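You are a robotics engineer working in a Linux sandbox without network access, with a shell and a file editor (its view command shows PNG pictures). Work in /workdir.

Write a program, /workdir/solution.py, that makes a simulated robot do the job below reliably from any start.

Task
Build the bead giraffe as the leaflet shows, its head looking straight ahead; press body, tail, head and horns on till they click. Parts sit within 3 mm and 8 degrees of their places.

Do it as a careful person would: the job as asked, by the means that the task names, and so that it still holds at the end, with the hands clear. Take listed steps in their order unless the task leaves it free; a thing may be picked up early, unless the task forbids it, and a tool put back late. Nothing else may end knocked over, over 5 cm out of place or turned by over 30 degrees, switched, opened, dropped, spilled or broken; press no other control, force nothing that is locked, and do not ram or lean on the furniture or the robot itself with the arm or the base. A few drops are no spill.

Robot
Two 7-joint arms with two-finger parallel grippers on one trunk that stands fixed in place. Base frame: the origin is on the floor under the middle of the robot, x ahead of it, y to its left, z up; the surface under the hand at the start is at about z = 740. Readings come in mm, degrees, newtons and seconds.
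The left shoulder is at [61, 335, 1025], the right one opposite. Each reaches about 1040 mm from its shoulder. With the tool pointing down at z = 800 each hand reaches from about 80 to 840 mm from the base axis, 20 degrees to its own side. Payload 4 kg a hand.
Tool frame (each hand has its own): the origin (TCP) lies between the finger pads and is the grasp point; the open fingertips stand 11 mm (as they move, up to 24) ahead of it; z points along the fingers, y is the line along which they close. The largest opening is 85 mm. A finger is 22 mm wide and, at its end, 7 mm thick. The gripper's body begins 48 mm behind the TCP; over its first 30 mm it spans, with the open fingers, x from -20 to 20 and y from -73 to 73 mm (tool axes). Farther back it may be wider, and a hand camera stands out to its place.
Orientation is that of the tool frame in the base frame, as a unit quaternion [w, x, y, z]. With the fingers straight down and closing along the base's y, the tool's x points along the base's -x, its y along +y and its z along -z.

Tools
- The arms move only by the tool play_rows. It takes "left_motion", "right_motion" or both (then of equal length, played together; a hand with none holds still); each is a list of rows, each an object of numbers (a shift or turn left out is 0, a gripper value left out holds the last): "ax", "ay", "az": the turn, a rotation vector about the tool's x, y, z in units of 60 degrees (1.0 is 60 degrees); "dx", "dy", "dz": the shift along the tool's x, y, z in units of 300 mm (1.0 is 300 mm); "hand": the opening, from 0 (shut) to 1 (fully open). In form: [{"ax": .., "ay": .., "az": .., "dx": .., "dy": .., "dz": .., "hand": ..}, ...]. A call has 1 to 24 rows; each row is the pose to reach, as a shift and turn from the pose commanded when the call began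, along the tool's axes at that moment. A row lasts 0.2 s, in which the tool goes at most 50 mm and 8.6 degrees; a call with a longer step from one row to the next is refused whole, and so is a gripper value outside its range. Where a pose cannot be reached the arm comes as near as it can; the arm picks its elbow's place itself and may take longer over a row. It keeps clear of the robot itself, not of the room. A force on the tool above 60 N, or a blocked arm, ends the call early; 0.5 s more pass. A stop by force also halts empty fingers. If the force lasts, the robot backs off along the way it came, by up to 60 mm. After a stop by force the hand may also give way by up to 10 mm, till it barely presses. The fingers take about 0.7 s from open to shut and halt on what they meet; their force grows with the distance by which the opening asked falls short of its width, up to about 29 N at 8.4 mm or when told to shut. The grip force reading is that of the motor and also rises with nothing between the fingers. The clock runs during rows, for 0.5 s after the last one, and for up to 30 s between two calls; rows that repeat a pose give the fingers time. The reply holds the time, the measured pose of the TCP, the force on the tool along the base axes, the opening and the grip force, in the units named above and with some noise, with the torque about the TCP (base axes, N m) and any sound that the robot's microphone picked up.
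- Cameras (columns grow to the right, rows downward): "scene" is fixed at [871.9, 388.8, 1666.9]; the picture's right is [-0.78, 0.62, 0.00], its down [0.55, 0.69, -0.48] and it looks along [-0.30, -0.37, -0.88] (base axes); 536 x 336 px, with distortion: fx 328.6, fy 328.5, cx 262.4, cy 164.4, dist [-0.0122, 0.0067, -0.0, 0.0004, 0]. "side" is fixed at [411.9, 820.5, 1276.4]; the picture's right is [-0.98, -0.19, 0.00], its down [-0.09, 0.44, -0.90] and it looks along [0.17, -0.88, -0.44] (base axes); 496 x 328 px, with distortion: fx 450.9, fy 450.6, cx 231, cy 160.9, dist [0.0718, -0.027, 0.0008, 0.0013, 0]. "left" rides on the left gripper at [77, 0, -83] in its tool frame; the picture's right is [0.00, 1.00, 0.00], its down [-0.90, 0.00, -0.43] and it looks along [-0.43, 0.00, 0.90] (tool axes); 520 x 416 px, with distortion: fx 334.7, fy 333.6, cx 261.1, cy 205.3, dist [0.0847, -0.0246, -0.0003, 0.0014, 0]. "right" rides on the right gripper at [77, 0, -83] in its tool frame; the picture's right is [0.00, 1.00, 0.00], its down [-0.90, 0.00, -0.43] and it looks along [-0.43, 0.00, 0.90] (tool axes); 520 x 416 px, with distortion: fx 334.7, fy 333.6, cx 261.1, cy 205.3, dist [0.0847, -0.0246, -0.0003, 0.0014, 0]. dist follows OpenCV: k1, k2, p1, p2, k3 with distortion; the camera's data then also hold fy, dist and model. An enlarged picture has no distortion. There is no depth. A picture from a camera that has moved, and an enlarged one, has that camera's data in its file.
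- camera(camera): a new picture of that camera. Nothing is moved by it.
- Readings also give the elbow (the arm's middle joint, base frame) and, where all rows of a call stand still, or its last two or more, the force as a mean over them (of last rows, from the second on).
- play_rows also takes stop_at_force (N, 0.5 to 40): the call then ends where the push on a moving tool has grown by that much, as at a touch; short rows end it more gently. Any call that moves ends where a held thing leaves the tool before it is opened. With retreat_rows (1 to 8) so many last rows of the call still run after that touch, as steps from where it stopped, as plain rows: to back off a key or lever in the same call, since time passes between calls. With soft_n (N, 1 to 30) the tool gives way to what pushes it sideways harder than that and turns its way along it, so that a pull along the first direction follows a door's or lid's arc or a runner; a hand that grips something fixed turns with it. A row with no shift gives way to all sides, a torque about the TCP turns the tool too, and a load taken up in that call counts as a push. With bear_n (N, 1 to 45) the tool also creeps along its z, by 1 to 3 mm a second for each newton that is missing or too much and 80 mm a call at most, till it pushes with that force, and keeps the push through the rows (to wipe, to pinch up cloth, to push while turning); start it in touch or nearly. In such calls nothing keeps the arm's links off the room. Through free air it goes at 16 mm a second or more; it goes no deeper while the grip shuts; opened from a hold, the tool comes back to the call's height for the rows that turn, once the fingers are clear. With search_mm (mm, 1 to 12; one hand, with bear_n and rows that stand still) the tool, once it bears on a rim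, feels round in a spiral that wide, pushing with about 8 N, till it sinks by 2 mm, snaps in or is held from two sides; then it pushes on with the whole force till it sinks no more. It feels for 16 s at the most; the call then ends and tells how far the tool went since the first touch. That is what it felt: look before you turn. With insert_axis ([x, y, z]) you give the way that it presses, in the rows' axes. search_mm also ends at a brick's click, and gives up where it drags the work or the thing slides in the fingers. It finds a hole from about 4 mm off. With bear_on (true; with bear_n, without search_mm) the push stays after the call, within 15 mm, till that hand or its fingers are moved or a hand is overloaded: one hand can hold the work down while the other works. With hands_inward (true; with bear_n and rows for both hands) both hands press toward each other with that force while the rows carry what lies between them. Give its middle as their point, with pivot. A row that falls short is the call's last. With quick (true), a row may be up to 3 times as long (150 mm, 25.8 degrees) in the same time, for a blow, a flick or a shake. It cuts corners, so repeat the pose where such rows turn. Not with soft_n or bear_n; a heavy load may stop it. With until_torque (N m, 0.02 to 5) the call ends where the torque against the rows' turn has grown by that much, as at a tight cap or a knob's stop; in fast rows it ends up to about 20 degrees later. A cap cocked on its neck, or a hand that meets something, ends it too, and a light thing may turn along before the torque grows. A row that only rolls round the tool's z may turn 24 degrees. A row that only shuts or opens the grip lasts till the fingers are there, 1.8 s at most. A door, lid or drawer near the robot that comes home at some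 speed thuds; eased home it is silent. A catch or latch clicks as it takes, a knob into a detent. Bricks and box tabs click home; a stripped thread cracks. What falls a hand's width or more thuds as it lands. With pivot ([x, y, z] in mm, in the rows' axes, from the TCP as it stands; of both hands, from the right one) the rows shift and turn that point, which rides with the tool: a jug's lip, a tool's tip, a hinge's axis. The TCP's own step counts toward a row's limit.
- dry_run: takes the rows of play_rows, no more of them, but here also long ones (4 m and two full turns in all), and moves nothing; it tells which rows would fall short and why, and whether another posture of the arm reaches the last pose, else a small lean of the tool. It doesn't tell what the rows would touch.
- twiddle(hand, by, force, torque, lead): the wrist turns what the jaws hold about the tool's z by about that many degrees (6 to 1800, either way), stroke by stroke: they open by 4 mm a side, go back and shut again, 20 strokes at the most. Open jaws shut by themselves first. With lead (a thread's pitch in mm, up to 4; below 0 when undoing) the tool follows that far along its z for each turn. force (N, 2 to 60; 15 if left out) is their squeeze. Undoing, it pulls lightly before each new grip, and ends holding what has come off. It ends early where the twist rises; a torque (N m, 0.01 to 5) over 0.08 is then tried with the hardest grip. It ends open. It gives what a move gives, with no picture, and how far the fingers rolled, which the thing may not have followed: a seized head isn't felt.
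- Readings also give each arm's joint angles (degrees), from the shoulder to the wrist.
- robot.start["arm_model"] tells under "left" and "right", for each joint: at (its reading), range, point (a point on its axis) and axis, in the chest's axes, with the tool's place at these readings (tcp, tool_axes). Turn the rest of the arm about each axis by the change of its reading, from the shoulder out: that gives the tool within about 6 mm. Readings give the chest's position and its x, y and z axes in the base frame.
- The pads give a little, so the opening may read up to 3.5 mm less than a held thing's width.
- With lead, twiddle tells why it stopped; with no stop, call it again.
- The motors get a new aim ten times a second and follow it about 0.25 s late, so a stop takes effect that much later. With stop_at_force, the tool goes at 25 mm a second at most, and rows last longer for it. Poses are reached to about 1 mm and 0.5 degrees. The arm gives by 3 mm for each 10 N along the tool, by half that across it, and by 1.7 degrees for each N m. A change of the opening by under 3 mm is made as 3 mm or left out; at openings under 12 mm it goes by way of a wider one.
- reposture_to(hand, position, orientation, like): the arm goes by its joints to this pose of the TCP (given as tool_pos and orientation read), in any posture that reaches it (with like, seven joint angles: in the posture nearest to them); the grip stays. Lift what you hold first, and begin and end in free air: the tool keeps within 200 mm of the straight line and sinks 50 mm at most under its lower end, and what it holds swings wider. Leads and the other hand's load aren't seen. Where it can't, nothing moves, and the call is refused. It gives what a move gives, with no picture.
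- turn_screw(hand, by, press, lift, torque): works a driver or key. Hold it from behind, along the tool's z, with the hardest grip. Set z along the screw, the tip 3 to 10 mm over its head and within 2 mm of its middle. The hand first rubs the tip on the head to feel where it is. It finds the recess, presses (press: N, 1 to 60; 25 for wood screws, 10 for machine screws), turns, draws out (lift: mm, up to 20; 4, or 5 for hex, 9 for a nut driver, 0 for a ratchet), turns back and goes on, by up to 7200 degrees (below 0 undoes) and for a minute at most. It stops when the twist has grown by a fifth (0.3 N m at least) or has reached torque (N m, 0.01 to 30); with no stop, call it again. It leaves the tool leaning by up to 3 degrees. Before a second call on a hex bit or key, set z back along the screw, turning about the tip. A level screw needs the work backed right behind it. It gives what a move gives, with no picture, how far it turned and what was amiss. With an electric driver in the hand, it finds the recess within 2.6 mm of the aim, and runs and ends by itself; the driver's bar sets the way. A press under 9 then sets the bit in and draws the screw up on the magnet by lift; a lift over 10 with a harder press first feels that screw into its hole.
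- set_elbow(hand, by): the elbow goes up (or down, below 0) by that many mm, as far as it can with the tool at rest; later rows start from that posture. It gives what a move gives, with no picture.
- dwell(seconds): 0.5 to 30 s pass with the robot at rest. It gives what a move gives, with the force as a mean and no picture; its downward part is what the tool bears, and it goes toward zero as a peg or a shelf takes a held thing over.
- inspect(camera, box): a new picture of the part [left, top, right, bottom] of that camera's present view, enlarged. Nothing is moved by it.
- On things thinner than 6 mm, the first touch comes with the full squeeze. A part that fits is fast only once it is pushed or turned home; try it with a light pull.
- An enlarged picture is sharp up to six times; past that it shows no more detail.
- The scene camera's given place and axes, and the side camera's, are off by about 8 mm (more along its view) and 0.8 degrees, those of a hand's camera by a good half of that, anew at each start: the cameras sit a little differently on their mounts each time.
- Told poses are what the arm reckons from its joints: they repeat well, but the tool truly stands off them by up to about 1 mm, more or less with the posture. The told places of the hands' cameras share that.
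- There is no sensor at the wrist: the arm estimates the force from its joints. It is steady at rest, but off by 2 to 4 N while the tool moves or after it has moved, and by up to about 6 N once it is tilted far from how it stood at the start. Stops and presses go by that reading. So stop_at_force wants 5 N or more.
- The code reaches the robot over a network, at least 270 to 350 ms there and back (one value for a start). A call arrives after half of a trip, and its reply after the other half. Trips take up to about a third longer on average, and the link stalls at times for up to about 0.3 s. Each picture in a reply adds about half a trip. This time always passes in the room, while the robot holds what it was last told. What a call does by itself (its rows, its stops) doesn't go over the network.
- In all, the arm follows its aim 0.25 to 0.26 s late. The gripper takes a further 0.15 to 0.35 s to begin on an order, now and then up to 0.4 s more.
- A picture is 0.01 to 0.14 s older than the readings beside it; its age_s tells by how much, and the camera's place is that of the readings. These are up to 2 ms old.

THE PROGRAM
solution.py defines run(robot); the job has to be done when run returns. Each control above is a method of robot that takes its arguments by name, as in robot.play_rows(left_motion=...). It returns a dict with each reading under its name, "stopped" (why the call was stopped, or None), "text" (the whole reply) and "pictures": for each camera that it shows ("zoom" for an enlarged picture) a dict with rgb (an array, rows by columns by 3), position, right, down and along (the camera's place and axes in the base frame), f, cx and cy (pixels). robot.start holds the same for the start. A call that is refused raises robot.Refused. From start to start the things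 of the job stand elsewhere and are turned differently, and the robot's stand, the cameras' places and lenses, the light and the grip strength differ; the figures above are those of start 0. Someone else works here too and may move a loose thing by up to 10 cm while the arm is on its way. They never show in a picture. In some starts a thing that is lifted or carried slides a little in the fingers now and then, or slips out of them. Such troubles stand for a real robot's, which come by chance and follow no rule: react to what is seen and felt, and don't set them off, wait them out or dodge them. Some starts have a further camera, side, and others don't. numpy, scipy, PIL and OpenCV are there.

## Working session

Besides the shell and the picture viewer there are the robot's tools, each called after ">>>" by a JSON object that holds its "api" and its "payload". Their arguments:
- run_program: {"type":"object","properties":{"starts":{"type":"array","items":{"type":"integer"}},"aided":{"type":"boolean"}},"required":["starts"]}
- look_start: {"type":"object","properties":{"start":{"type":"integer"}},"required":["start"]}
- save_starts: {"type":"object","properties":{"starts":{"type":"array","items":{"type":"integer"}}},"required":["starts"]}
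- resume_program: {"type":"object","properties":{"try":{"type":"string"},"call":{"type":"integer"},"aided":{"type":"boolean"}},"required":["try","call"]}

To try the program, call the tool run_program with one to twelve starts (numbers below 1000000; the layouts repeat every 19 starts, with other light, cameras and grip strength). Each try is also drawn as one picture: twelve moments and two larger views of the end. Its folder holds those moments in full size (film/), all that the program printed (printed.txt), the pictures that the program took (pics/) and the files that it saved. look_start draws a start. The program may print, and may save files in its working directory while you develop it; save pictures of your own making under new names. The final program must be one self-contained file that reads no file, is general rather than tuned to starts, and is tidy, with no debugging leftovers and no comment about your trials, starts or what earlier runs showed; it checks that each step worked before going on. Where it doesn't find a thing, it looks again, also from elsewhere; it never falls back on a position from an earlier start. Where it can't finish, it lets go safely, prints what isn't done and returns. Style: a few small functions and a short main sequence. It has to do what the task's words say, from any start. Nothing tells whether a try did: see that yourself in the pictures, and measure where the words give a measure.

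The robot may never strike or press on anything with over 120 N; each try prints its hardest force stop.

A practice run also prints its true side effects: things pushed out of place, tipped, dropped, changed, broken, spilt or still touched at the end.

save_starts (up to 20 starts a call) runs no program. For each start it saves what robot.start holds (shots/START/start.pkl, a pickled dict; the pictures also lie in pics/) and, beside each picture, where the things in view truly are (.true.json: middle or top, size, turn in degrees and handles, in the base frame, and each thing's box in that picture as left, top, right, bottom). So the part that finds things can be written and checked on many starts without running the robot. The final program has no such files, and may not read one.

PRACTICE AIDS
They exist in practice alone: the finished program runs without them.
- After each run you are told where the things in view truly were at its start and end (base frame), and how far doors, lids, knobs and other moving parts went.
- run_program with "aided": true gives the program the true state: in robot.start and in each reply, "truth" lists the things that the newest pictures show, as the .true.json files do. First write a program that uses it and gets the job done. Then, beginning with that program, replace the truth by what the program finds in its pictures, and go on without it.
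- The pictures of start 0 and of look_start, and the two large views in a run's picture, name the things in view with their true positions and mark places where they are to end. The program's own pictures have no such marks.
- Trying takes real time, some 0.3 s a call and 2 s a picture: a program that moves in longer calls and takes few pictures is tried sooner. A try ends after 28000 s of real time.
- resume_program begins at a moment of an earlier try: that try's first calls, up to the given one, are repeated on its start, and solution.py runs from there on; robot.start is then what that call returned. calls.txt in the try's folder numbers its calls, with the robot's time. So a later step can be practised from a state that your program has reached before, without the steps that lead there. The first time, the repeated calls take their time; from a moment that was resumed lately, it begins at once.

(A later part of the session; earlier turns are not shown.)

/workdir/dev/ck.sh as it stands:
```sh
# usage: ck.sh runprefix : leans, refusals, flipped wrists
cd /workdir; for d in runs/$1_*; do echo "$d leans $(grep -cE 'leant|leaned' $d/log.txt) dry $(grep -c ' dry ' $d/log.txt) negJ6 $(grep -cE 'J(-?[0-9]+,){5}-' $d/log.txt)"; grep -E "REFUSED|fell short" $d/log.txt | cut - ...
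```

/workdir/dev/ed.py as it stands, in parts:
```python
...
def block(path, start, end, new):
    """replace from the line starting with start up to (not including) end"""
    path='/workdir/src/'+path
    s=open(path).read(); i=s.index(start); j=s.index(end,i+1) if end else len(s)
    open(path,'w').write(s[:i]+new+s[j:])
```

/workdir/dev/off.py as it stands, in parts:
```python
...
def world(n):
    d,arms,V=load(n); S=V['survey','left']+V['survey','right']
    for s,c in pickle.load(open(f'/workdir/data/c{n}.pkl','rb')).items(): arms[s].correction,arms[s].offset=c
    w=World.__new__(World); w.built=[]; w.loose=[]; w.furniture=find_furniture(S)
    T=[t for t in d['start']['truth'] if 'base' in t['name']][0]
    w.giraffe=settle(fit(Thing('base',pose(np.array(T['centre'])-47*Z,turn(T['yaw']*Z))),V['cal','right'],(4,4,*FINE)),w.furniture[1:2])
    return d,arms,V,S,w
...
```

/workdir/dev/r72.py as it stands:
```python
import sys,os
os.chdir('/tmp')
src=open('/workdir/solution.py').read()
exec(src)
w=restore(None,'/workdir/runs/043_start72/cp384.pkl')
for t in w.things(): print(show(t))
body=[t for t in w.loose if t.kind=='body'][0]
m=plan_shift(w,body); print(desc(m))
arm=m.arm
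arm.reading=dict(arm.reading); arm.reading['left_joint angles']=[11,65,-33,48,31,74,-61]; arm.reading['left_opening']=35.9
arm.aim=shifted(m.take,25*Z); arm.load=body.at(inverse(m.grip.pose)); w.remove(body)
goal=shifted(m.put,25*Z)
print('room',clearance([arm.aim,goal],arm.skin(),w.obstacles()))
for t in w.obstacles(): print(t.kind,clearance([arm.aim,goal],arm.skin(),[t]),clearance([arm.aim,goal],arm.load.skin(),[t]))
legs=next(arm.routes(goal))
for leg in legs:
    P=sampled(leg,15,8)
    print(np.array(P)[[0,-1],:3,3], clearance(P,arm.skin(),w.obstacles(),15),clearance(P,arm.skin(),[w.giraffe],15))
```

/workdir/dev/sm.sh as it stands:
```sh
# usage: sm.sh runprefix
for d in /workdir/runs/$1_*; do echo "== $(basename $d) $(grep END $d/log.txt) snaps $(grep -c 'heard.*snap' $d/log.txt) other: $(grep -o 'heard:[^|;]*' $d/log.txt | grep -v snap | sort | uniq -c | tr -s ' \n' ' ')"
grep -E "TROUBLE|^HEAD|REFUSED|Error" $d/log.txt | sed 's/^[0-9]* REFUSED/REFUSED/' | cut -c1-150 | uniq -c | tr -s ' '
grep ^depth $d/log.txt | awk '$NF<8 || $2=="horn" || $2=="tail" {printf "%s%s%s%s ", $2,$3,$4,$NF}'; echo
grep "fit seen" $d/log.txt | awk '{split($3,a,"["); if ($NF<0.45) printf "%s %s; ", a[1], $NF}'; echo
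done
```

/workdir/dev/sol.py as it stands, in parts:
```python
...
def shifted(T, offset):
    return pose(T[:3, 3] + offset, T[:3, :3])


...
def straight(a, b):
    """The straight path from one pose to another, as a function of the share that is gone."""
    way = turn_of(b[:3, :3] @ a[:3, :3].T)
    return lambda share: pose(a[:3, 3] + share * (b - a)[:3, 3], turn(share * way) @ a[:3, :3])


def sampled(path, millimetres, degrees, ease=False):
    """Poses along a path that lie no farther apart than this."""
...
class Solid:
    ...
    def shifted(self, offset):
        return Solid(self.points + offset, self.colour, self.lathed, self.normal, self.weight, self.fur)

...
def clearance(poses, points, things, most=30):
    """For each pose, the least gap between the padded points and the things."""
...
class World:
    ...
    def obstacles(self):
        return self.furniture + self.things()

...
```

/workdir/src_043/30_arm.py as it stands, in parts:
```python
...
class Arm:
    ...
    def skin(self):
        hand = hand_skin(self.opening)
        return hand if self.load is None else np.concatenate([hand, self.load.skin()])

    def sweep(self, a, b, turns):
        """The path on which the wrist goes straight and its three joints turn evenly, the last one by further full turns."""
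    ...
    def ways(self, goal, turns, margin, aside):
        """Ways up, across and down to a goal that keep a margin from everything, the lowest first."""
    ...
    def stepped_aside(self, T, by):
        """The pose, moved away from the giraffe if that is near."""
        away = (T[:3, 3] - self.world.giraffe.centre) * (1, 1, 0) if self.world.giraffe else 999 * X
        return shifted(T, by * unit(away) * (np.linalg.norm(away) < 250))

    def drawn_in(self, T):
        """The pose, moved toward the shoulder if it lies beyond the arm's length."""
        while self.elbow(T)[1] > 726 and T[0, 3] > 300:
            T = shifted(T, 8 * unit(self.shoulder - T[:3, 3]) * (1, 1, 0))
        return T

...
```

```bash
cd /workdir/dev; cat > e.py <<'E'
from ed import *
block('30_arm.py', '    def ways(', '    def stepped_aside(', '''    def ways(self, goal, turns, margin, aside):
        """Ways up, across and down to a goal, the lowest first; they keep a margin from everything, save at cramped ends."""
        def gap(leg):
            return clearance(sampled(leg, 10, 5), points, things, 15).min()

        points, things, low = self.skin(), self.world.obstacles(), max(self.aim[2, 3], goal[2, 3])
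        room = min(clearance([self.aim, goal], points, things).min() - 1, margin)
        for height in (low, *np.arange(low + 40, 1200, 40)):
            stops = [self.aim, self.stepped_aside(self.aim, aside), self.stepped_aside(goal, aside), goal]
            stops[2:2] = [self.drawn_in(shifted(T, (height - T[2, 3]) * Z)) for T in stops[1:3]]
            across = self.sweep(*stops[2:4], turns)
            legs = [across if i == 2 else straight(a, b)
                    for i, (a, b) in enumerate(zip(stops, stops[1:])) if i == 2 or not np.allclose(a, b)]
            if across and all(gap(leg) >= (margin if leg is across else room) for leg in legs):
                yield legs

    def routes(self, goal):
        """A few ways to a goal for each sense in which the hand can turn; narrow ones only if there are no others."""
        for turns in (0, 1, -1):
            for margin, aside in ((12, 0), (8, 50), (4, 0)):
                legs = None
                for legs in itertools.islice(self.ways(goal, turns, margin, aside), 0, 10, 2):
                    yield legs
                if legs:
                    break

''')
E
python3 e.py; cd ..; bash dev/mk.sh; cd dev; python3 r72.py | tail -12; ls *.py
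```

```text
1962 lines
yellow [30. 30.] [30. 30.]
yellow [30. 30.] [30. 30.]
tail [30. 30.] [30. 30.]
horn [30. 30.] [30. 30.]
horn [30. 30.] [30. 30.]
base [ 7. 30.] [ 7. 30.]
[[677.9  82.9 826.1]
 [677.9  82.9 892.8]] [10.4 15.  15.  15.  15.  15. ] [15. 15. 15. 15. 15. 15.]
[[667.2  92.5 892.8]
 [480.  250.  892.8]] [15. 15. 15. 15. 15. 15. 15. 15. 15. 15. 15. 15. 15. 15. 15. 15. 15. 15.] [15. 15. 15. 15. 15. 15. 15. 15. 15. 15. 15. 15. 15. 15. 15. 15. 15. 15.]
[[480.  250.  878.7]
 [480.  250.  808.3]] [15. 15. 15. 15. 15. 15.] [15. 15. 15. 15. 15. 15.]
build.py
cal0.py
dl.py
e.py
e30.py
e31.py
e32.py
ed.py
el.py
el2.py
h.py
hand_view.py
hd.py
inhand.py
ld.py
lib0.py
m.py
m1.py
m2.py
m3.py
meas.py
mont.py
o1.py
o10.py
o11.py
o12.py
o13.py
o14.py
o15.py
o16.py
o17.py
o18.py
o19.py
o2.py
o21.py
o22.py
o23.py
o24.py
o3.py
o4.py
o5.py
o6.py
o7.py
o8.py
o9.py
off.py
p0.py
r72.py
sol.py
t1.py
t2.py
t_common.py
t_survey.py
```

```bash
cd /workdir; ls; wc -l src/* solution.py; grep -n "log(\|overlay(" src/*
```

```text
data
dev
pics
runs
shots
solution.py
src
src_025
src_029
src_039
src_042
src_043
start0
v
    98 src/10_geometry.py
   193 src/20_shapes.py
   313 src/30_arm.py
   235 src/40_vision.py
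   154 src/50_search.py
   170 src/60_world.py
   205 src/70_plan.py
   289 src/80_skills.py
   152 src/90_main.py
  1962 solution.py
  3771 total
src/40_vision.py:28:                np.log(260 / value) / 5]
src/40_vision.py:35:    shades = np.log(pixels[pixels.min(1) > 30].astype(float))
src/40_vision.py:98:        shades = cv2.blur(np.log(sample(view.rgb, pixels, normals, offsets) + 20), (3, 1))
src/80_skills.py:176:        log('depth', step.kind, (along, across), round(-early, 1), round(rim - arm.pose[2, 3], 1))
src/80_skills.py:244:    log('touch', arm.pose[:3, 3] - touch[:3, 3])
src/80_skills.py:246:    log('touch', arm.pose[:3, 3] - touch[:3, 3], arm.read('contact_force'))
src/80_skills.py:282:    log('HEAD', len(views), round(match(body, views, [head]), 2), round(match(head, views), 2), inverse(body.pose @ seat)[:3] @ head.pose[:, 3], round(aside, 1))
src/80_skills.py:283:    for view in views: overlay(view, [body, head])
src/90_main.py:118:            log('TROUBLE', trouble)
```

>>> {"api": "run_program", "payload": {"starts": [56,57,58,59,60,91]}}

```text
start 56: the program ran to its end; ended at 1656 s after 823 calls; force stops 0; side effects: none; picture: runs/044_start56/film.png
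truly, at the start (base frame, mm): giraffe base middle [585.0, -45.0, 793.0], turned -90.0 degrees; hoof bead middle [419.0, -74.0, 748.0], turned 125.0 degrees; leg bead middle [808.0, -34.0, 768.0], turned 12.0 degrees; hoof bead middle [573.0, 174.0, 754.0], turned 64.0 degrees; leg bead middle [646.0, 84.0, 768.0], turned -104.0 degrees; hoof bead middle [436.0, 2.0, 748.0], turned 82.0 degrees; leg bead middle [801.0, 172.0, 768.0], turned -77.0 degrees; hoof bead middle [484.0, -48.0, 748.0], turned -81.0 degrees; leg bead middle [794.0, 51.0, 768.0], turned 88.0 degrees; neck bead middle [551.0, 86.0, 754.0], turned -133.0 degrees; neck bead middle [388.0, -132.0, 748.0], turned -78.0 degrees; neck bead middle [503.0, -260.0, 751.0], turned 53.0 degrees; neck bead middle [558.0, -225.0, 754.0], turned 116.0 degrees; neck bead middle [809.0, -127.0, 754.0], turned -177.0 degrees; neck bead middle [738.0, 63.0, 754.0], turned -159.0 degrees; giraffe body middle [702.0, -196.0, 773.0], turned 12.0 degrees
truly, at the end (base frame, mm): giraffe base middle [585.0, -45.0, 793.0], turned -89.0 degrees; hoof bead middle [598.0, -12.0, 774.0], turned -162.0 degrees; leg bead middle [566.0, -79.0, 804.0], turned 166.0 degrees; hoof bead middle [570.0, -12.0, 774.0], turned -151.0 degrees; leg bead middle [604.0, -78.0, 804.0], turned 86.0 degrees; hoof bead middle [566.0, -79.0, 774.0], turned 99.0 degrees; leg bead middle [570.0, -12.0, 804.0], turned -55.0 degrees; hoof bead middle [604.0, -78.0, 774.0], turned -80.0 degrees; leg bead middle [598.0, -12.0, 804.0], turned 124.0 degrees; neck bead middle [586.0, -78.0, 872.0], turned 44.0 degrees; neck bead middle [585.0, -78.0, 952.0], turned -52.0 degrees; neck bead middle [585.0, -78.0, 936.0], turned -142.0 degrees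; neck bead middle [585.0, -79.0, 888.0], turned -6.0 degrees; neck bead middle [585.0, -78.0, 904.0], turned -109.0 degrees; neck bead middle [585.0, -78.0, 920.0], turned -171.0 degrees; giraffe body middle [585.0, -45.0, 900.0], turned -89.0 degrees
The giraffe is built.

start 57: the program ran to its end; ended at 1717 s after 844 calls; force stops 0; side effects: none; picture: runs/044_start57/film.png
truly, at the start (base frame, mm): giraffe base middle [535.0, -45.0, 793.0], turned -90.0 degrees; hoof bead middle [395.0, 123.0, 748.0], turned 171.0 degrees; leg bead middle [627.0, 2.0, 768.0], turned 114.0 degrees; hoof bead middle [495.0, -144.0, 754.0], turned -121.0 degrees; leg bead middle [641.0, 53.0, 768.0], turned -108.0 degrees; hoof bead middle [292.0, 116.0, 748.0], turned 31.0 degrees; leg bead middle [609.0, 158.0, 768.0], turned 62.0 degrees; hoof bead middle [561.0, 106.0, 754.0], turned 99.0 degrees; leg bead middle [646.0, 171.0, 768.0], turned 0.0 degrees; neck bead middle [379.0, -2.0, 748.0], turned 77.0 degrees; neck bead middle [384.0, -176.0, 748.0], turned 68.0 degrees; neck bead middle [450.0, 21.0, 751.0], turned -37.0 degrees; neck bead middle [446.0, -127.0, 748.0], turned 168.0 degrees; neck bead middle [598.0, -168.0, 754.0], turned 118.0 degrees; neck bead middle [691.0, -263.0, 754.0], turned 69.0 degrees; giraffe body middle [713.0, 21.0, 773.0], turned -166.0 degrees
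truly, at the end (base frame, mm): giraffe base middle [534.0, -43.0, 793.0], turned -89.0 degrees; hoof bead middle [547.0, -10.0, 774.0], turned -48.0 degrees; leg bead middle [553.0, -76.0, 804.0], turned -23.0 degrees; hoof bead middle [553.0, -77.0, 774.0], turned -109.0 degrees; leg bead middle [515.0, -77.0, 804.0], turned 121.0 degrees; hoof bead middle [520.0, -11.0, 774.0], turned 37.0 degrees; leg bead middle [547.0, -10.0, 804.0], turned 64.0 degrees; hoof bead middle [515.0, -77.0, 774.0], turned 107.0 degrees; leg bead middle [520.0, -11.0, 804.0], turned 120.0 degrees; neck bead middle [534.0, -76.0, 904.0], turned -156.0 degrees; neck bead middle [534.0, -76.0, 920.0], turned 44.0 degrees; neck bead middle [534.0, -76.0, 936.0], turned -80.0 degrees; neck bead middle [534.0, -76.0, 888.0], turned -74.0 degrees; neck bead middle [534.0, -76.0, 872.0], turned 15.0 degrees; neck bead middle [534.0, -76.0, 952.0], turned 159.0 degrees; giraffe body middle [534.0, -43.0, 900.0], turned -89.0 degrees
The giraffe is built.

start 58: the program ran to its end; ended at 1887 s after 976 calls; force stops 0; side effects: none; picture: runs/044_start58/film.png
truly, at the start (base frame, mm): giraffe base middle [432.0, -129.0, 791.0], turned -86.0 degrees; hoof bead middle [503.0, -3.0, 754.0], turned -144.0 degrees; leg bead middle [736.0, -21.0, 768.0], turned 139.0 degrees; hoof bead middle [560.0, 18.0, 754.0], turned 24.0 degrees; leg bead middle [614.0, -64.0, 768.0], turned 172.0 degrees; hoof bead middle [345.0, 84.0, 748.0], turned 26.0 degrees; leg bead middle [637.0, 49.0, 768.0], turned -15.0 degrees; hoof bead middle [528.0, 128.0, 754.0], turned 56.0 degrees; leg bead middle [689.0, -134.0, 768.0], turned 162.0 degrees; neck bead middle [462.0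, 74.0, 754.0], turned -162.0 degrees; neck bead middle [399.0, -280.0, 748.0], turned 139.0 degrees; neck bead middle [556.0, -230.0, 754.0], turned -90.0 degrees; neck bead middle [556.0, -288.0, 754.0], turned -90.0 degrees; neck bead middle [726.0, -80.0, 754.0], turned -125.0 degrees; neck bead middle [681.0, -268.0, 754.0], turned 10.0 degrees; giraffe body middle [579.0, -136.0, 773.0], turned -104.0 degrees
truly, at the end (base frame, mm): giraffe base middle [400.0, -118.0, 787.0], turned -90.0 degrees; hoof bead middle [419.0, -152.0, 768.0], turned -38.0 degrees; leg bead middle [386.0, -85.0, 798.0], turned 5.0 degrees; hoof bead middle [381.0, -151.0, 768.0], turned -147.0 degrees; leg bead middle [419.0, -152.0, 798.0], turned -8.0 degrees; hoof bead middle [415.0, -85.0, 768.0], turned 46.0 degrees; leg bead middle [414.0, -85.0, 798.0], turned 151.0 degrees; hoof bead middle [386.0, -85.0, 768.0], turned 74.0 degrees; leg bead middle [381.0, -151.0, 798.0], turned -132.0 degrees; neck bead middle [400.0, -151.0, 898.0], turned 36.0 degrees; neck bead middle [400.0, -151.0, 882.0], turned 164.0 degrees; neck bead middle [400.0, -151.0, 866.0], turned 6.0 degrees; neck bead middle [401.0, -151.0, 914.0], turned -24.0 degrees; neck bead middle [400.0, -151.0, 930.0], turned 51.0 degrees; neck bead middle [400.0, -151.0, 946.0], turned -38.0 degrees; giraffe body middle [400.0, -118.0, 894.0], turned -90.0 degrees
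The giraffe is built.

start 59: the program ran to its end; ended at 1897 s after 935 calls; force stops 0; side effects: none; picture: runs/044_start59/film.png
truly, at the start (base frame, mm): giraffe base middle [585.0, -45.0, 793.0], turned -90.0 degrees; hoof bead middle [349.0, 41.0, 748.0], turned 152.0 degrees; leg bead middle [675.0, 150.0, 768.0], turned 167.0 degrees; hoof bead middle [497.0, 25.0, 748.0], turned -62.0 degrees; leg bead middle [837.0, 100.0, 761.0], turned -159.0 degrees; hoof bead middle [609.0, 140.0, 754.0], turned -148.0 degrees; leg bead middle [769.0, 158.0, 768.0], turned 150.0 degrees; hoof bead middle [400.0, -5.0, 748.0], turned 79.0 degrees; leg bead middle [666.0, 90.0, 768.0], turned 93.0 degrees; neck bead middle [569.0, -179.0, 754.0], turned 32.0 degrees; neck bead middle [501.0, -291.0, 751.0], turned -69.0 degrees; neck bead middle [500.0, -41.0, 751.0], turned -63.0 degrees; neck bead middle [529.0, 68.0, 754.0], turned 10.0 degrees; neck bead middle [666.0, -216.0, 754.0], turned 170.0 degrees; neck bead middle [826.0, -172.0, 751.0], turned 83.0 degrees; giraffe body middle [744.0, 16.0, 773.0], turned -150.0 degrees
truly, at the end (base frame, mm): giraffe base middle [585.0, -44.0, 793.0], turned -90.0 degrees; hoof bead middle [571.0, -11.0, 774.0], turned 97.0 degrees; leg bead middle [567.0, -77.0, 804.0], turned 61.0 degrees; hoof bead middle [604.0, -77.0, 774.0], turned -128.0 degrees; leg bead middle [571.0, -11.0, 804.0], turned 124.0 degrees; hoof bead middle [566.0, -77.0, 774.0], turned -134.0 degrees; leg bead middle [599.0, -11.0, 804.0], turned 46.0 degrees; hoof bead middle [599.0, -11.0, 774.0], turned -97.0 degrees; leg bead middle [605.0, -76.0, 804.0], turned -67.0 degrees; neck bead middle [585.0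, -77.0, 872.0], turned 114.0 degrees; neck bead middle [586.0, -77.0, 920.0], turned -167.0 degrees; neck bead middle [585.0, -77.0, 936.0], turned -22.0 degrees; neck bead middle [585.0, -77.0, 888.0], turned 24.0 degrees; neck bead middle [586.0, -77.0, 904.0], turned 114.0 degrees; neck bead middle [585.0, -76.0, 952.0], turned 53.0 degrees; giraffe body middle [585.0, -44.0, 900.0], turned -90.0 degrees
The giraffe is built.

start 60: the program ran to its end; ended at 3032 s after 1692 calls; force stops 0; side effects: gi horn1 on the floor; picture: runs/044_start60/film.png
truly, at the start (base frame, mm): giraffe base middle [532.0, -15.0, 793.0], turned -174.0 degrees; hoof bead middle [588.0, 114.0, 754.0], turned 43.0 degrees; leg bead middle [733.0, 23.0, 768.0], turned -33.0 degrees; hoof bead middle [538.0, 125.0, 754.0], turned -70.0 degrees; leg bead middle [641.0, 32.0, 768.0], turned 73.0 degrees; hoof bead middle [592.0, -130.0, 754.0], turned 179.0 degrees; leg bead middle [780.0, 149.0, 768.0], turned -59.0 degrees; hoof bead middle [496.0, 120.0, 748.0], turned -162.0 degrees; leg bead middle [831.0, 14.0, 755.0], turned -131.0 degrees; neck bead middle [522.0, -167.0, 754.0], turned 1.0 degrees; neck bead middle [620.0, -239.0, 754.0], turned -55.0 degrees; neck bead middle [452.0, -259.0, 748.0], turned 73.0 degrees; neck bead middle [502.0, -101.0, 751.0], turned 30.0 degrees; neck bead middle [647.0, -163.0, 754.0], turned 5.0 degrees; neck bead middle [779.0, -223.0, 754.0], turned 90.0 degrees; giraffe body middle [741.0, -22.0, 773.0], turned -130.0 degrees
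truly, at the end (base frame, mm): giraffe base middle [420.0, 0.0, 787.0], turned 180.0 degrees; hoof bead middle [452.0, -14.0, 768.0], turned 45.0 degrees; leg bead middle [387.0, 19.0, 798.0], turned 91.0 degrees; hoof bead middle [387.0, 19.0, 768.0], turned -99.0 degrees; leg bead middle [387.0, -19.0, 798.0], turned 37.0 degrees; hoof bead middle [453.0, 14.0, 768.0], turned -99.0 degrees; leg bead middle [453.0, -14.0, 798.0], turned 69.0 degrees; hoof bead middle [387.0, -19.0, 768.0], turned 128.0 degrees; leg bead middle [452.0, 14.0, 798.0], turned -75.0 degrees; neck bead middle [387.0, 0.0, 866.0], turned 100.0 degrees; neck bead middle [387.0, 0.0, 882.0], turned -47.0 degrees; neck bead middle [387.0, 0.0, 898.0], turned 85.0 degrees; neck bead middle [386.0, 0.0, 946.0], turned -179.0 degrees; neck bead middle [387.0, 0.0, 930.0], turned 70.0 degrees; neck bead middle [387.0, 0.0, 914.0], turned 143.0 degrees; giraffe body middle [420.0, 0.0, 894.0], turned 180.0 degrees
Not done: no horn is in sight; Not done: not put on: horn

start 91: the program ran to its end; ended at 1900 s after 913 calls; force stops 0; side effects: none; picture: runs/044_start91/film.png
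truly, at the start (base frame, mm): giraffe base middle [585.0, 5.0, 793.0], turned -90.0 degrees; hoof bead middle [592.0, 114.0, 754.0], turned -71.0 degrees; leg bead middle [662.0, -27.0, 768.0], turned 48.0 degrees; hoof bead middle [471.0, 172.0, 748.0], turned 168.0 degrees; leg bead middle [639.0, 164.0, 768.0], turned 36.0 degrees; hoof bead middle [404.0, 204.0, 748.0], turned 9.0 degrees; leg bead middle [787.0, -71.0, 768.0], turned 58.0 degrees; hoof bead middle [418.0, 7.0, 748.0], turned -19.0 degrees; leg bead middle [667.0, 118.0, 768.0], turned -38.0 degrees; neck bead middle [435.0, -210.0, 748.0], turned 97.0 degrees; neck bead middle [530.0, -195.0, 754.0], turned 131.0 degrees; neck bead middle [500.0, -8.0, 751.0], turned -64.0 degrees; neck bead middle [445.0, -51.0, 748.0], turned 103.0 degrees; neck bead middle [738.0, -71.0, 754.0], turned -105.0 degrees; neck bead middle [744.0, -180.0, 754.0], turned -11.0 degrees; giraffe body middle [709.0, 38.0, 773.0], turned 25.0 degrees
truly, at the end (base frame, mm): giraffe base middle [583.0, 4.0, 793.0], turned -91.0 degrees; hoof bead middle [601.0, -30.0, 774.0], turned 148.0 degrees; leg bead middle [602.0, -30.0, 804.0], turned -55.0 degrees; hoof bead middle [599.0, 37.0, 774.0], turned -104.0 degrees; leg bead middle [598.0, 36.0, 804.0], turned 21.0 degrees; hoof bead middle [570.0, 37.0, 774.0], turned 91.0 degrees; leg bead middle [570.0, 37.0, 804.0], turned 16.0 degrees; hoof bead middle [564.0, -29.0, 774.0], turned -63.0 degrees; leg bead middle [564.0, -29.0, 804.0], turned 37.0 degrees; neck bead middle [583.0, -29.0, 904.0], turned 63.0 degrees; neck bead middle [583.0, -29.0, 920.0], turned -98.0 degrees; neck bead middle [583.0, -29.0, 936.0], turned -77.0 degrees; neck bead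 middle [583.0, -29.0, 888.0], turned -145.0 degrees; neck bead middle [583.0, -29.0, 872.0], turned 161.0 degrees; neck bead middle [583.0, -29.0, 952.0], turned -83.0 degrees; giraffe body middle [583.0, 4.0, 900.0], turned -91.0 degrees
The giraffe is built.
```

```bash
cd /workdir; bash dev/sm.sh 044; bash dev/ck.sh 044; cat dev/lg.sh; bash dev/lg.sh runs/044_start60 | tail -150
```

```text
== 044_start56 END real 1468 cpu 116 MB 282 snaps 5 other: 
 1 HEAD 3 0.64 0.55 [-0. 0.1 0.3] 0.1
body(0,0)7.8 tail(0,0)-0.4 tail(0,0)7.7 head(0,0)6.0 horn(0,0)7.7 horn(0,0)7.9 
yellow 0.43; 
== 044_start57 END real 1468 cpu 127 MB 283 snaps 5 other: 
 1 HEAD 3 0.55 0.49 [-0.3 -0.4 0.5] -0.1
hoof(0,0)2.5 body(0,0)7.9 tail(0,0)7.5 head(0,0)5.4 horn(0,0)7.4 horn(0,0)7.8 
yellow 0.40; 
== 044_start58 END real 1629 cpu 154 MB 279 snaps 5 other: 
 1 TROUBLE the horn was missed
 1 HEAD 3 0.61 0.57 [-0.2 -0.7 0.8] -0.2
tail(0,0)0.7 tail(0,0)0.1 tail(0.8,0)8.0 head(0,0)5.8 horn(0,0)7.7 horn(0,0)-0.6 horn(0,0)0.2 horn(0.8,0)0.3 horn(-0.8,0)0.4 horn(0,0.9)0.4 horn(0,-0.9)0.7 horn(0.9,0.9)0.0 horn(-0.9,-0.9)0.6 horn(0.9,-0.9)0.3 horn(-0.9,0.9)5.1 
horn 0.43; 
== 044_start59 END real 1656 cpu 136 MB 285 snaps 5 other: 
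 1 TROUBLE the yellow was missed
 1 HEAD 3 0.59 0.58 [-0.2 -0.6 0.6] -0.2
tail(0,0)0.7 tail(0,0)7.3 head(0,0)5.0 horn(0,0)7.6 horn(0,0)-0.4 horn(0,0)7.8 
hoof 0.41; hoof 0.43; 
== 044_start60 END real 2494 cpu 355 MB 285 snaps 4 other:  2 heard: thud 
 1 TROUBLE the left arm found no way back
 1 TROUBLE the horn slipped
 6 TROUBLE no horn is in sight
leg(0,0)1.8 tail(0,0)7.6 head(0,0)4.6 horn(0,0)6.9 
yellow 0.43; horn 0.00; horn 0.12; horn 0.15; horn 0.06; horn 0.13; horn 0.08; horn 0.07; horn 0.05; horn 0.00; horn 0.02; horn 0.00; horn 0.07; horn 0.00; horn 0.05; horn 0.00; horn 0.07; horn 0.00; horn 0.03; horn 0.00; horn 0.07; horn 0.00; horn 0.05; horn 0.01; horn 0.08; horn 0.00; horn 0.04; horn 0.01; horn 0.05; 
== 044_start91 END real 1763 cpu 133 MB 283 snaps 5 other: 
 1 HEAD 3 0.59 0.52 [-0. 0.1 0.8] 0.5
body(0,0)7.6 tail(0,0)1.1 tail(0,0)0.4 tail(0.8,0)0.2 tail(-0.8,0)7.7 head(0,0)5.4 horn(0,0)7.5 horn(0,0)7.2 
yellow 0.43; yellow 0.43; 
runs/044_start56 leans 0 dry 0 negJ6 0
runs/044_start57 leans 0 dry 0 negJ6 0
runs/044_start58 leans 0 dry 1 negJ6 0
runs/044_start59 leans 0 dry 0 negJ6 0
runs/044_start60 leans 0 dry 3 negJ6 0
runs/044_start91 leans 0 dry 0 negJ6 0
# usage: lg.sh rundir [extra pattern]
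grep -E "plan_|stopped|CHECK|NOT|heard|Error|rouble|TROUBLE|CLOSER|END|^touch|^depth|REFUSED|^HEAD|reposture${2:+|$2}" /workdir/runs/$1/log.txt | sed 's/the commanded pose now.*//; s/the force on the tool changed.*//' | cut -c1-190grep: /workdir/runs/runs/044_start60/log.txt: No such file or directory
```

```bash
cd /workdir; cat src/80_skills.py src/90_main.py
```

```text
# ---------------------------------------------------------------- handling parts

ON_TABLE = (8, 8, 0.02, 0.02, 0.02, 15)
NUDGES = [(0, 0), (0, 0), (0.8, 0), (-0.8, 0), (0, 0.9), (0, -0.9), (0.9, 0.9), (-0.9, -0.9), (0.9, -0.9), (-0.9, 0.9), (1.7, 0), (-1.7, 0)]
SLIDES, TWISTS = (0, 2.5, -2.5, 5, -5, 7.5, -7.5), (0, 7, -7, 15, -15, 25, -25, 36, -36)


def span(thing):
    return 2 * np.linalg.norm(thing.corners() - thing.centre, axis=1).max()


def pick(world, move):
    """Checks from close by where the part is, grips it and lifts it."""
    arm, grip = world.use(move.arm), move.grip
    part, around = move.part.at(move.take @ inverse(grip.pose)), world.around(move.part)
    room = clearance(move.take, hand_skin(grip.width + PLAY), around, 9)[0]
    arm.spread(grip.width + PLAY + 2 * max(room - 4, 0))
    arm.tried.append(move.take)
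    if not arm.travel(move.take @ pose(-HOVER * Z), [move.take]):
        raise Trouble(f'there is no way to the {part.kind}', look=False)
    view = arm.zoom(part.centre, span(part) + 25)
    seen = fit(part, [view], (6, 4, *FINE), ON_TABLE, others=[view.fingers, *around])
    if match(seen, [view], around) < 0.35 or np.linalg.norm(seen.corners() - part.corners(), axis=1).max() > 7:
        raise Trouble(f'the {part.kind} is not where it was', None if part.kind == 'base' else part.centre)
    take = seen.pose @ grip.pose
    arm.glide(take @ pose(-24 * Z))
    if arm.feel(take, 8, 4) > 2.5:
        arm.glide(take @ pose(-HOVER * Z))
        raise Trouble(f'the fingers met something near the {part.kind}', part.centre)
    arm.grip(0)
    if not -5 < arm.opening - grip.width < 3:
        arm.grip(grip.width + PLAY + 4)
        arm.glide(take @ pose(-HOVER * Z))
        raise Trouble(f'the {part.kind} was missed', part.centre)
    miss = (inverse(arm.pose) @ take)[:3, 3] * (1, 0, 1)
    arm.load, arm.source, arm.width = part.at(pose(miss) @ inverse(grip.pose)), take, arm.opening
    world.remove(move.part)
    arm.glide(shifted(take, 25 * Z), 10)


def let_go(arm):
    arm.load = None
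    arm.grip(arm.opening + PLAY + 3)


def set_down(world, arm, puts, height=25):
    """Lowers the held part until it stands, at the first of these poses of the hand that can be reached, and leaves it there."""
    for put in puts:
        if arm.travel(shifted(put, height * Z), [put, put @ pose(-HOVER * Z)]):
            break
        arm.tried.append(put)
    else:
        raise Trouble(f'there is no way to set the {arm.load.kind} down', look=False)
    if arm.feel(shifted(put, 12 * Z), 9, 4) < 3:
        arm.feel(shifted(put, -2.5 * Z), 6, 1.5)
    part = arm.held(arm.pose)
    arm.glide(arm.pose)
    let_go(arm)
    world.add(part)
    arm.glide(arm.aim @ pose(-HOVER * Z), 15)


def put_back(world, arm):
    """Sets the held part down where it came from, or else wherever it can be; it may hang lower than it did."""
    part, grip = arm.held(arm.source), Grip(inverse(arm.load.pose), arm.opening)
    elsewhere = (put for stance in STANCES[part.kind] for _, put in placer(world, part, stance)(arm, grip))
    set_down(world, arm, itertools.chain([arm.source], elsewhere), 25 + span(part) / 2)


def shift(world, move):
    pick(world, move)
    set_down(world, move.arm, [move.put])


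def seating(world, arm, step, near):
    """The hand's pose near a given one in which the held part would be home."""
    goal = world.giraffe.pose @ pose(step.seat)
    if arm.load.kind in SMALL:
        held = (near @ arm.load.pose)[:3, :3]
        goal[:3, :3] = turn(swing(held[:, 2], goal[:3, 2])) @ held
    return goal @ inverse(arm.load.pose)


def raised(world, T, height):
    return shifted(T, height * world.giraffe.pose[:3, 2])


def lookouts(world, arm, step, home):
    """Poses above the seat, beginning with those from which the camera sees the part's mates past part and fingers."""
    mates = apply(world.giraffe.pose, step.mates)
    points = np.concatenate([mates + 6 * axis for axis in (X, Y, -X, -Y, 0 * Z)])
    away = unit((mates.mean(0) - point(home, arm.mount[:3, 3])) * (1, 1, 0))
    poses = [shifted(raised(world, home, step.entry + up), back * away)
             for up, back in sorted(itertools.product((22, 32, 45), (0, 12, 25, 40, 60, 80)), key=sum)]
    return sorted(poses, key=lambda T: -in_sight(points, point(T, arm.mount[:3, 3]), [arm.held(T), arm.fingers(T)]).sum())


def showcases(world, arm, step, home):
    """Poses near the seat, beginning with those in which the camera sees nothing but the table behind the held part."""
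    def clutter(T):
        eye, points = point(T, arm.mount[:3, 3]), apply(T, rim)
        return 1 - in_sight(eye + 8 * (points - eye), eye, things).mean() + np.linalg.norm(T[:3, 3] - home[:3, 3]) / 2000

    rim = arm.load.skin(12)[:, :3]
    rim, things = rim + 6 * unit(rim - arm.load.centre), world.things()
    offsets = [(0, 0, 35), (0, 0, 80)] + [turn(heading * Z) @ (far, 0, 50) for far in (50, 90) for heading in ROUND[::3]]
    return sorted((shifted(raised(world, home, step.entry), offset) for offset in offsets), key=clutter)


def sight_load(world, arm, step):
    """Measures how the part lies in the fingers, most closely where it meets its mates; its height is found by touch."""
    def fitted(part, reaches, slide=0, twist=0, focus=None):
        part = part.at(moved(part.pose, np.r_[slide, 0, 0, 0, twist, 0], part.centre, axes))
        part = fit(part, [view], reaches, (1, 1, 0.02, 0.7, 2, 0.7), axes, [view.fingers, world.giraffe], focus)
        part.score = match(part, [view]) - abs(slide) / 200 - abs(twist) / 500
        return part

    held = arm.held(arm.pose)
    view = arm.zoom(held.centre, span(held) + 22)
    axes = np.c_[np.cross(arm.pose[:3, 1], Z), arm.pose[:3, 1], Z]
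    still = fitted(held, (4, *FINE))
    slid = max((fitted(held, FINE[:3], slide, twist) for slide in SLIDES for twist in TWISTS), key=lambda part: part.score)
    seen = fitted(slid if slid.score > still.score + 0.1 else still, FINE, focus=np.subtract(step.mates, step.seat) - step.entry * Z)
    if seen.score > DOUBTFUL:
        arm.load = seen.at(inverse(arm.pose) @ seen.pose)
    if seen.score <= DOUBTFUL or angle(seen.pose[:3, 2], held.pose[:3, 2]) > 13:
        raise Trouble(f'the {held.kind} has slid in the fingers', arm.source[:3, 3])


def sight_giraffe(world, arm, focus):
    """Measures where the giraffe is, most closely near some of its points."""
    places = apply(world.giraffe.pose, focus)
    wide = arm.zoom(places.mean(0) - 25 * Z, 170)
    hiding = [wide.fingers] + ([arm.held(arm.pose)] if arm.load else [])
    giraffe = fit(world.giraffe, [wide], COARSE + FINE[:3], (8, 8, 0.02, 0.02, 0.02, 2), others=hiding + world.around(world.giraffe))
    if match(giraffe, [wide], hiding) < DOUBTFUL:
        raise Trouble('the giraffe is not where it was')
    near = arm.zoom(apply(giraffe.pose, focus).mean(0), 50 + np.ptp(places, axis=0).max())
    world.giraffe = fit(giraffe, [near], FINE, (2, 2, 0.02, 0.02, 0.02, 0.5), others=hiding, focus=focus)


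def approach(world, arm, step):
    """Carries the held part low toward the giraffe and up to its place; returns the hand's pose in which it would be home."""
    way = (world.giraffe.centre - arm.aim[:3, 3]) * (1, 1, 0)
    if np.linalg.norm(way) > 240:
        arm.visit([shifted(arm.aim, way - 190 * unit(way) + up * Z) for up in (0, 30, 60)])
    for _, home in mountings(world, arm, step, arm.load, Grip(inverse(arm.load.pose), arm.opening + 2))[:4]:
        if arm.travel(raised(world, home, step.entry + 35), [raised(world, home, step.entry - 9)]):
            return home
        arm.tried.append(raised(world, home, step.entry))
    raise Trouble(f'there is no way to bring the {step.kind} to its place', look=False)


def line_up(world, arm, step, home):
    """Looks at the held part and at its mates; returns the hand's pose in which the part would be home."""
    arm.visit(showcases(world, arm, step, home))
    sight_load(world, arm, step)
    arm.visit(lookouts(world, arm, step, seating(world, arm, step, home)), 5)
    sight_giraffe(world, arm, step.mates)
    return seating(world, arm, step, home)


def engage(world, arm, step):
    """Lowers the held part onto its rods or into its hole; returns the hand's pose for the part being home."""
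    home, depth = approach(world, arm, step), 8 if step.press else 11
    for along, across in NUDGES:
        home = line_up(world, arm, step, home)
        aim = shifted(home, along * unit(np.cross(home[:3, 1], Z)) + across * home[:3, 1])
        rim = raised(world, aim, step.entry)[2, 3]
        arm.glide(raised(world, aim, step.entry + 20), 15)
        arm.glide(raised(world, aim, step.entry + 7), 8)
        arm.feel(raised(world, aim, step.entry - depth), 6, 1)
        early = arm.pose[2, 3] - rim
        if step is HEAD and early < 1:  # its socket is snug from the mouth on
            arm.push(8, rim - 5)
        log('depth', step.kind, (along, across), round(-early, 1), round(rim - arm.pose[2, 3], 1))
        if rim - arm.pose[2, 3] > (2.5 if step is HEAD else depth - 3):
            return aim
        arm.load = arm.load.at(shifted(arm.load.pose, -0.9 * (early + 0.3) * aim[2, :3]))
        arm.glide(raised(world, aim, step.entry + 20), 10)
    raise Trouble(f'the {step.kind} would not go on', arm.source[:3, 3])


def lowest_release(world, arm, step, home):
    """How far above its seat a bead has to be let go for the hand to stay clear."""
    heights = np.arange(step.entry - 11, 0.5, -2.0)
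    gaps = clearance([raised(world, home, height) for height in heights], hand_skin(arm.opening + PLAY + 3), world.obstacles(), 5)
    return heights[max(np.minimum.accumulate(gaps > 3).sum() - 1, 0)]


def slide_on(world, arm, step):
    """Puts the held part on as far as it goes easily."""
    home = engage(world, arm, step)
    if step is HEAD:
        arm.push(20, home[2, 3] - 1)
    elif step.press:
        arm.feel(home, 10, 2)
    else:
        arm.feel(raised(world, home, lowest_release(world, arm, step, home)), 12, 5)
    arm.glide(arm.pose)


def mount(world, step, move):
    """Fetches a part, puts it on and lets go of it, also if it slips once it is on."""
    arm, world.clicked = move.arm, False
    pick(world, move)
    try:
        slide_on(world, arm, step)
    except Trouble:
        if clearance(arm.pose, arm.load.skin(4), [world.giraffe])[0] > 4:
            raise
    rise = max(step.entry + 25 + seating(world, arm, step, arm.pose)[2, 3] - arm.pose[2, 3], 0)
    let_go(arm)
    world.record(world.built + [step])
    arm.glide(raised(world, arm.aim, rise), 15)


def pressings(world, arm, top):
    """The hand's poses in which the shut fingertips touch a place from above, the best first."""
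    leans = [0 * X] + [turn(heading * Z) @ (lean * X) for heading in ROUND[::3] for lean in (8, 16)]
    poses = np.array([pose(top, hand_frame(spin, lean)) @ pose(-fingertip(0) * Z) for spin in ROUND for lean in leans])

    def nearness(poses):
        gaps = clearance(poses + pose(6 * Z) - pose(), hand_skin(0, pads=False), world.obstacles(), 20)
        return np.where(gaps > 6, 6 * ramp(gaps, 20, 0) ** 2, np.inf)

    return ranked(effort(world, arm, poses, 0, 0) + angle(poses[:, :3, 2], -Z) / 10, poses, nearness, len(poses))


def press(world, arm, step):
    """Presses a part home with the shut fingertips."""
    top = point(world.giraffe.pose, np.add(step.seat, step.press))
    arm.spread(0)
    for _, touch in pressings(world, arm, top)[:8]:
        arm.tried.append(touch)
        if arm.travel(shifted(touch, 30 * Z), [touch]):
            break
    else:
        raise Trouble(f'there is no way to press the {step.kind}', look=False)
    sight_giraffe(world, arm, [np.add(step.seat, step.press)])
    touch = shifted(touch, point(world.giraffe.pose, np.add(step.seat, step.press)) - top)
    arm.glide(shifted(touch, 13 * Z), 8)
    arm.feel(shifted(touch, -4 * Z), 6, 1)
    log('touch', arm.pose[:3, 3] - touch[:3, 3])
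    arm.push(48, touch[2, 3] - 3)
    log('touch', arm.pose[:3, 3] - touch[:3, 3], arm.read('contact_force'))
    arm.glide(shifted(touch, 30 * Z), 10)


def viewpoints(arm, part, rest):
    """Poses from which the hand's camera sees a part past the rest of the giraffe, the best first."""
    def cost(T):
        eye = point(T, arm.mount[:3, 3])
        return arm.strain(T) + abs(angle(eye - part.centre, Z) - 40) / 100 - in_sight(part.skin()[:, :3], eye, [rest]).mean()

    frames = [arm.leaning(spin, lean, part.centre) for spin in range(0, 360, 45) for lean in (0, 20, 40)]
    return sorted((arm.viewpoint(R, part.centre, 230, 12) for R in frames), key=cost)


def in_place(world, arm, step):
    """Whether the camera finds a step's part at its seat, from where it is or from elsewhere."""
    rest = world.model([other for other in world.built if other is not step])
    part = Thing(step.kind, rest.pose @ pose(step.seat))

    def seen():
        view = arm.zoom(part.centre, span(part) + 30)
        found = fit(part, [view], (5, 4, *FINE), (1.5, 1.5, 0.5, 0.3, 0.3, 1), others=[view.fingers, rest])
        return match(found, [view], [rest]) > 0.3

    places = iter(viewpoints(arm, part, rest))
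    return seen() or any(arm.visit(places) and seen() for _ in range(3))


def check_head(world):
    """Measures from three sides whether the head looks straight ahead."""
    body, seat = world.model(STEPS[:STEPS.index(HEAD)]), pose(HEAD.seat)
    head = Thing('head', body.pose @ seat)
    views = world.orbit(world.busy, head.centre - 60 * Z, 200, 290, [(20, 14, 0), (110, 14, 0), (200, 14, 0)])
    body = fit(body, views, COARSE + FINE, ON_TABLE, others=[head])
    head = fit(head.at(body.pose @ seat), views, COARSE + FINE, (2, 2, 1, 0.1, 0.1, 15), others=[body])
    aside = turn_of((inverse(body.pose) @ head.pose)[:3, :3])[2]
    log('HEAD', len(views), round(match(body, views, [head]), 2), round(match(head, views), 2), inverse(body.pose @ seat)[:3] @ head.pose[:, 3], round(aside, 1))
    for view in views: overlay(view, [body, head])
    if len(views) < 2 or match(head, views) < DOUBTFUL:
        raise Trouble('the head was not seen well')
    if abs(aside) > 8:
        raise Trouble(f'the head looks {abs(aside):.0f} degrees aside', look=False)


# ---------------------------------------------------------------- the job

def upright(part):
    return abs(part.pose[2, 2]) > 0.9999 if part.kind in BEADS else part.pose[2, 2] > 0.9999


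def make_way(world, parts):
    """Shifts one of the parts, or else something that hems the first of them in."""
    move = next(filter(None, (plan_shift(world, part) for part in parts)), None)
    if not move or move.cost > 3:
        near = [thing for thing in world.around(parts[0])
                if thing.kind not in world.fixed and parts[0].distance(thing.skin()[:, :3]).min() < 35]
        move = min(filter(None, [move] + [plan_shift(world, thing) for thing in near]), key=lambda move: move.cost, default=None)
    if not move:
        raise Trouble(f'no grasp was found for the {parts[0].kind}', parts[0].centre)
    shift(world, move)


def next_move(world, step):
    """The move that mounts a part for this step; parts are stood up or freed first where need be."""
    for attempt in range(5):
        parts = [thing for thing in world.loose if thing.kind == step.kind]
        if not parts:
            raise Trouble(f'no {step.kind} is in sight')
        parts.sort(key=lambda part: (not upright(part), np.linalg.norm(part.centre - world.giraffe.centre)))
        for part in parts:
            if part.kind in PEGS or upright(part):
                move = plan_mount(world, step, part)
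                if move.cost < 4 + 3 * attempt:
                    return move
        make_way(world, parts)
    raise Trouble(f'no good grasp was found for the {step.kind}', parts[0].centre)


def firm(world):
    """Whether the base lies flat and is borne wherever parts are pressed on."""
    points = apply(world.giraffe.pose, list(itertools.product((-48, 44), (-15, 15), (0,))))
    return upright(world.giraffe) and np.abs(floor_under(points, world.supports[:1]) - points[:, 2]).max() < 2


def prepare(world):
    """Finds everything, and makes the base stand firm."""
    if not world.calibrated:
        world.look_over()
    for _ in range(3):
        if firm(world):
            return
        make_way(world, [world.giraffe])
        world.look_at_giraffe()
    raise Trouble('the base does not stand firm')


def steps(world):
    """The leaflet's steps, with the horns in the order that leaves the easier way to the second one."""
    def hindrance(order):
        trial = copy.copy(world)
        trial.record(world.built + order[:1])
        return min((plan_mount(trial, order[1], horn).cost for horn in horns), default=0)

    yield from STEPS[:-2]
    horns = [thing for thing in world.loose if thing.kind == 'horn']
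    horns += [horn.at(place) for horn in horns for place in free_places(world, horn, *STANCES['horn'])[0][:1]]
    yield from min(STEPS[-2:], STEPS[:-3:-1], key=hindrance)


def build(world, step):
    """Puts a step's part on, presses it home if it has to click, and checks that it sits."""
    if step not in world.built and world.missing()[step.kind] and in_place(world, world.busy, step):
        world.record(world.built + [step])  # it has dropped into place
    if step not in world.built:
        mount(world, step, next_move(world, step))
    if step.press and not world.clicked:
        press(world, world.busy, step)
    if not in_place(world, world.busy, step):
        world.record(world.built[:-1])
        world.look_again()
        if not world.missing()[step.kind]:
            raise Trouble(f'the {step.kind} came off again', look=False)
        world.record(world.built + [step])
        raise Trouble(f'the {step.kind} was not seen to sit', look=False)
    if step.press and not world.clicked:
        raise Trouble(f'the {step.kind} did not click', look=False)


def empty_hands(world):
    """Puts back what a hand still holds."""
    for arm in world.arms:
        if arm.load:
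            arm.width = 0
            arm.grip(0)
            if arm.opening > 2:
                arm.park(afresh=True)
                put_back(world, arm)
        arm.load = None


def recover(world, trouble):
    empty_hands(world)
    if not trouble.look:
        world.busy.park(afresh=True)
    if trouble.look and world.calibrated:
        if trouble.place is not None and world.giraffe:
            world.look_closer(trouble.place, 260)
        if trouble.place is None or world.missing() or not world.giraffe:
            world.look_again()


def persist(world, task, *arguments):
    """Tries a task a few times, looking again after each setback; returns the last one if none of the tries worked."""
    trouble = None
    for _ in range(6):
        try:
            if trouble:
                recover(world, trouble)
            task(world, *arguments)
        except Trouble as setback:
            trouble = setback
            log('TROUBLE', trouble)
        else:
            for arm in world.arms:
                arm.tried.clear()
            return None
    return trouble


def withdraw(world):
    empty_hands(world)
    for arm in sorted(world.arms, key=lambda arm: arm is not world.busy):
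        arm.park()


def assemble(world):
    """Builds the giraffe as far as it can; yields what is amiss."""
    trouble = persist(world, prepare)
    if not trouble:
        for step in steps(world):
            trouble = persist(world, build, step)
            if step not in world.built:
                break
            if trouble:
                yield trouble
        else:
            yield persist(world, check_head)
            return
    yield trouble
    yield 'not put on: ' + ', '.join(step.kind for step in STEPS if step not in world.built)


def run(robot):
    world = World(robot)
    faults = [*assemble(world), persist(world, withdraw)]
    print('; '.join(f'Not done: {fault}' for fault in faults if fault) or 'The giraffe is built.')
```

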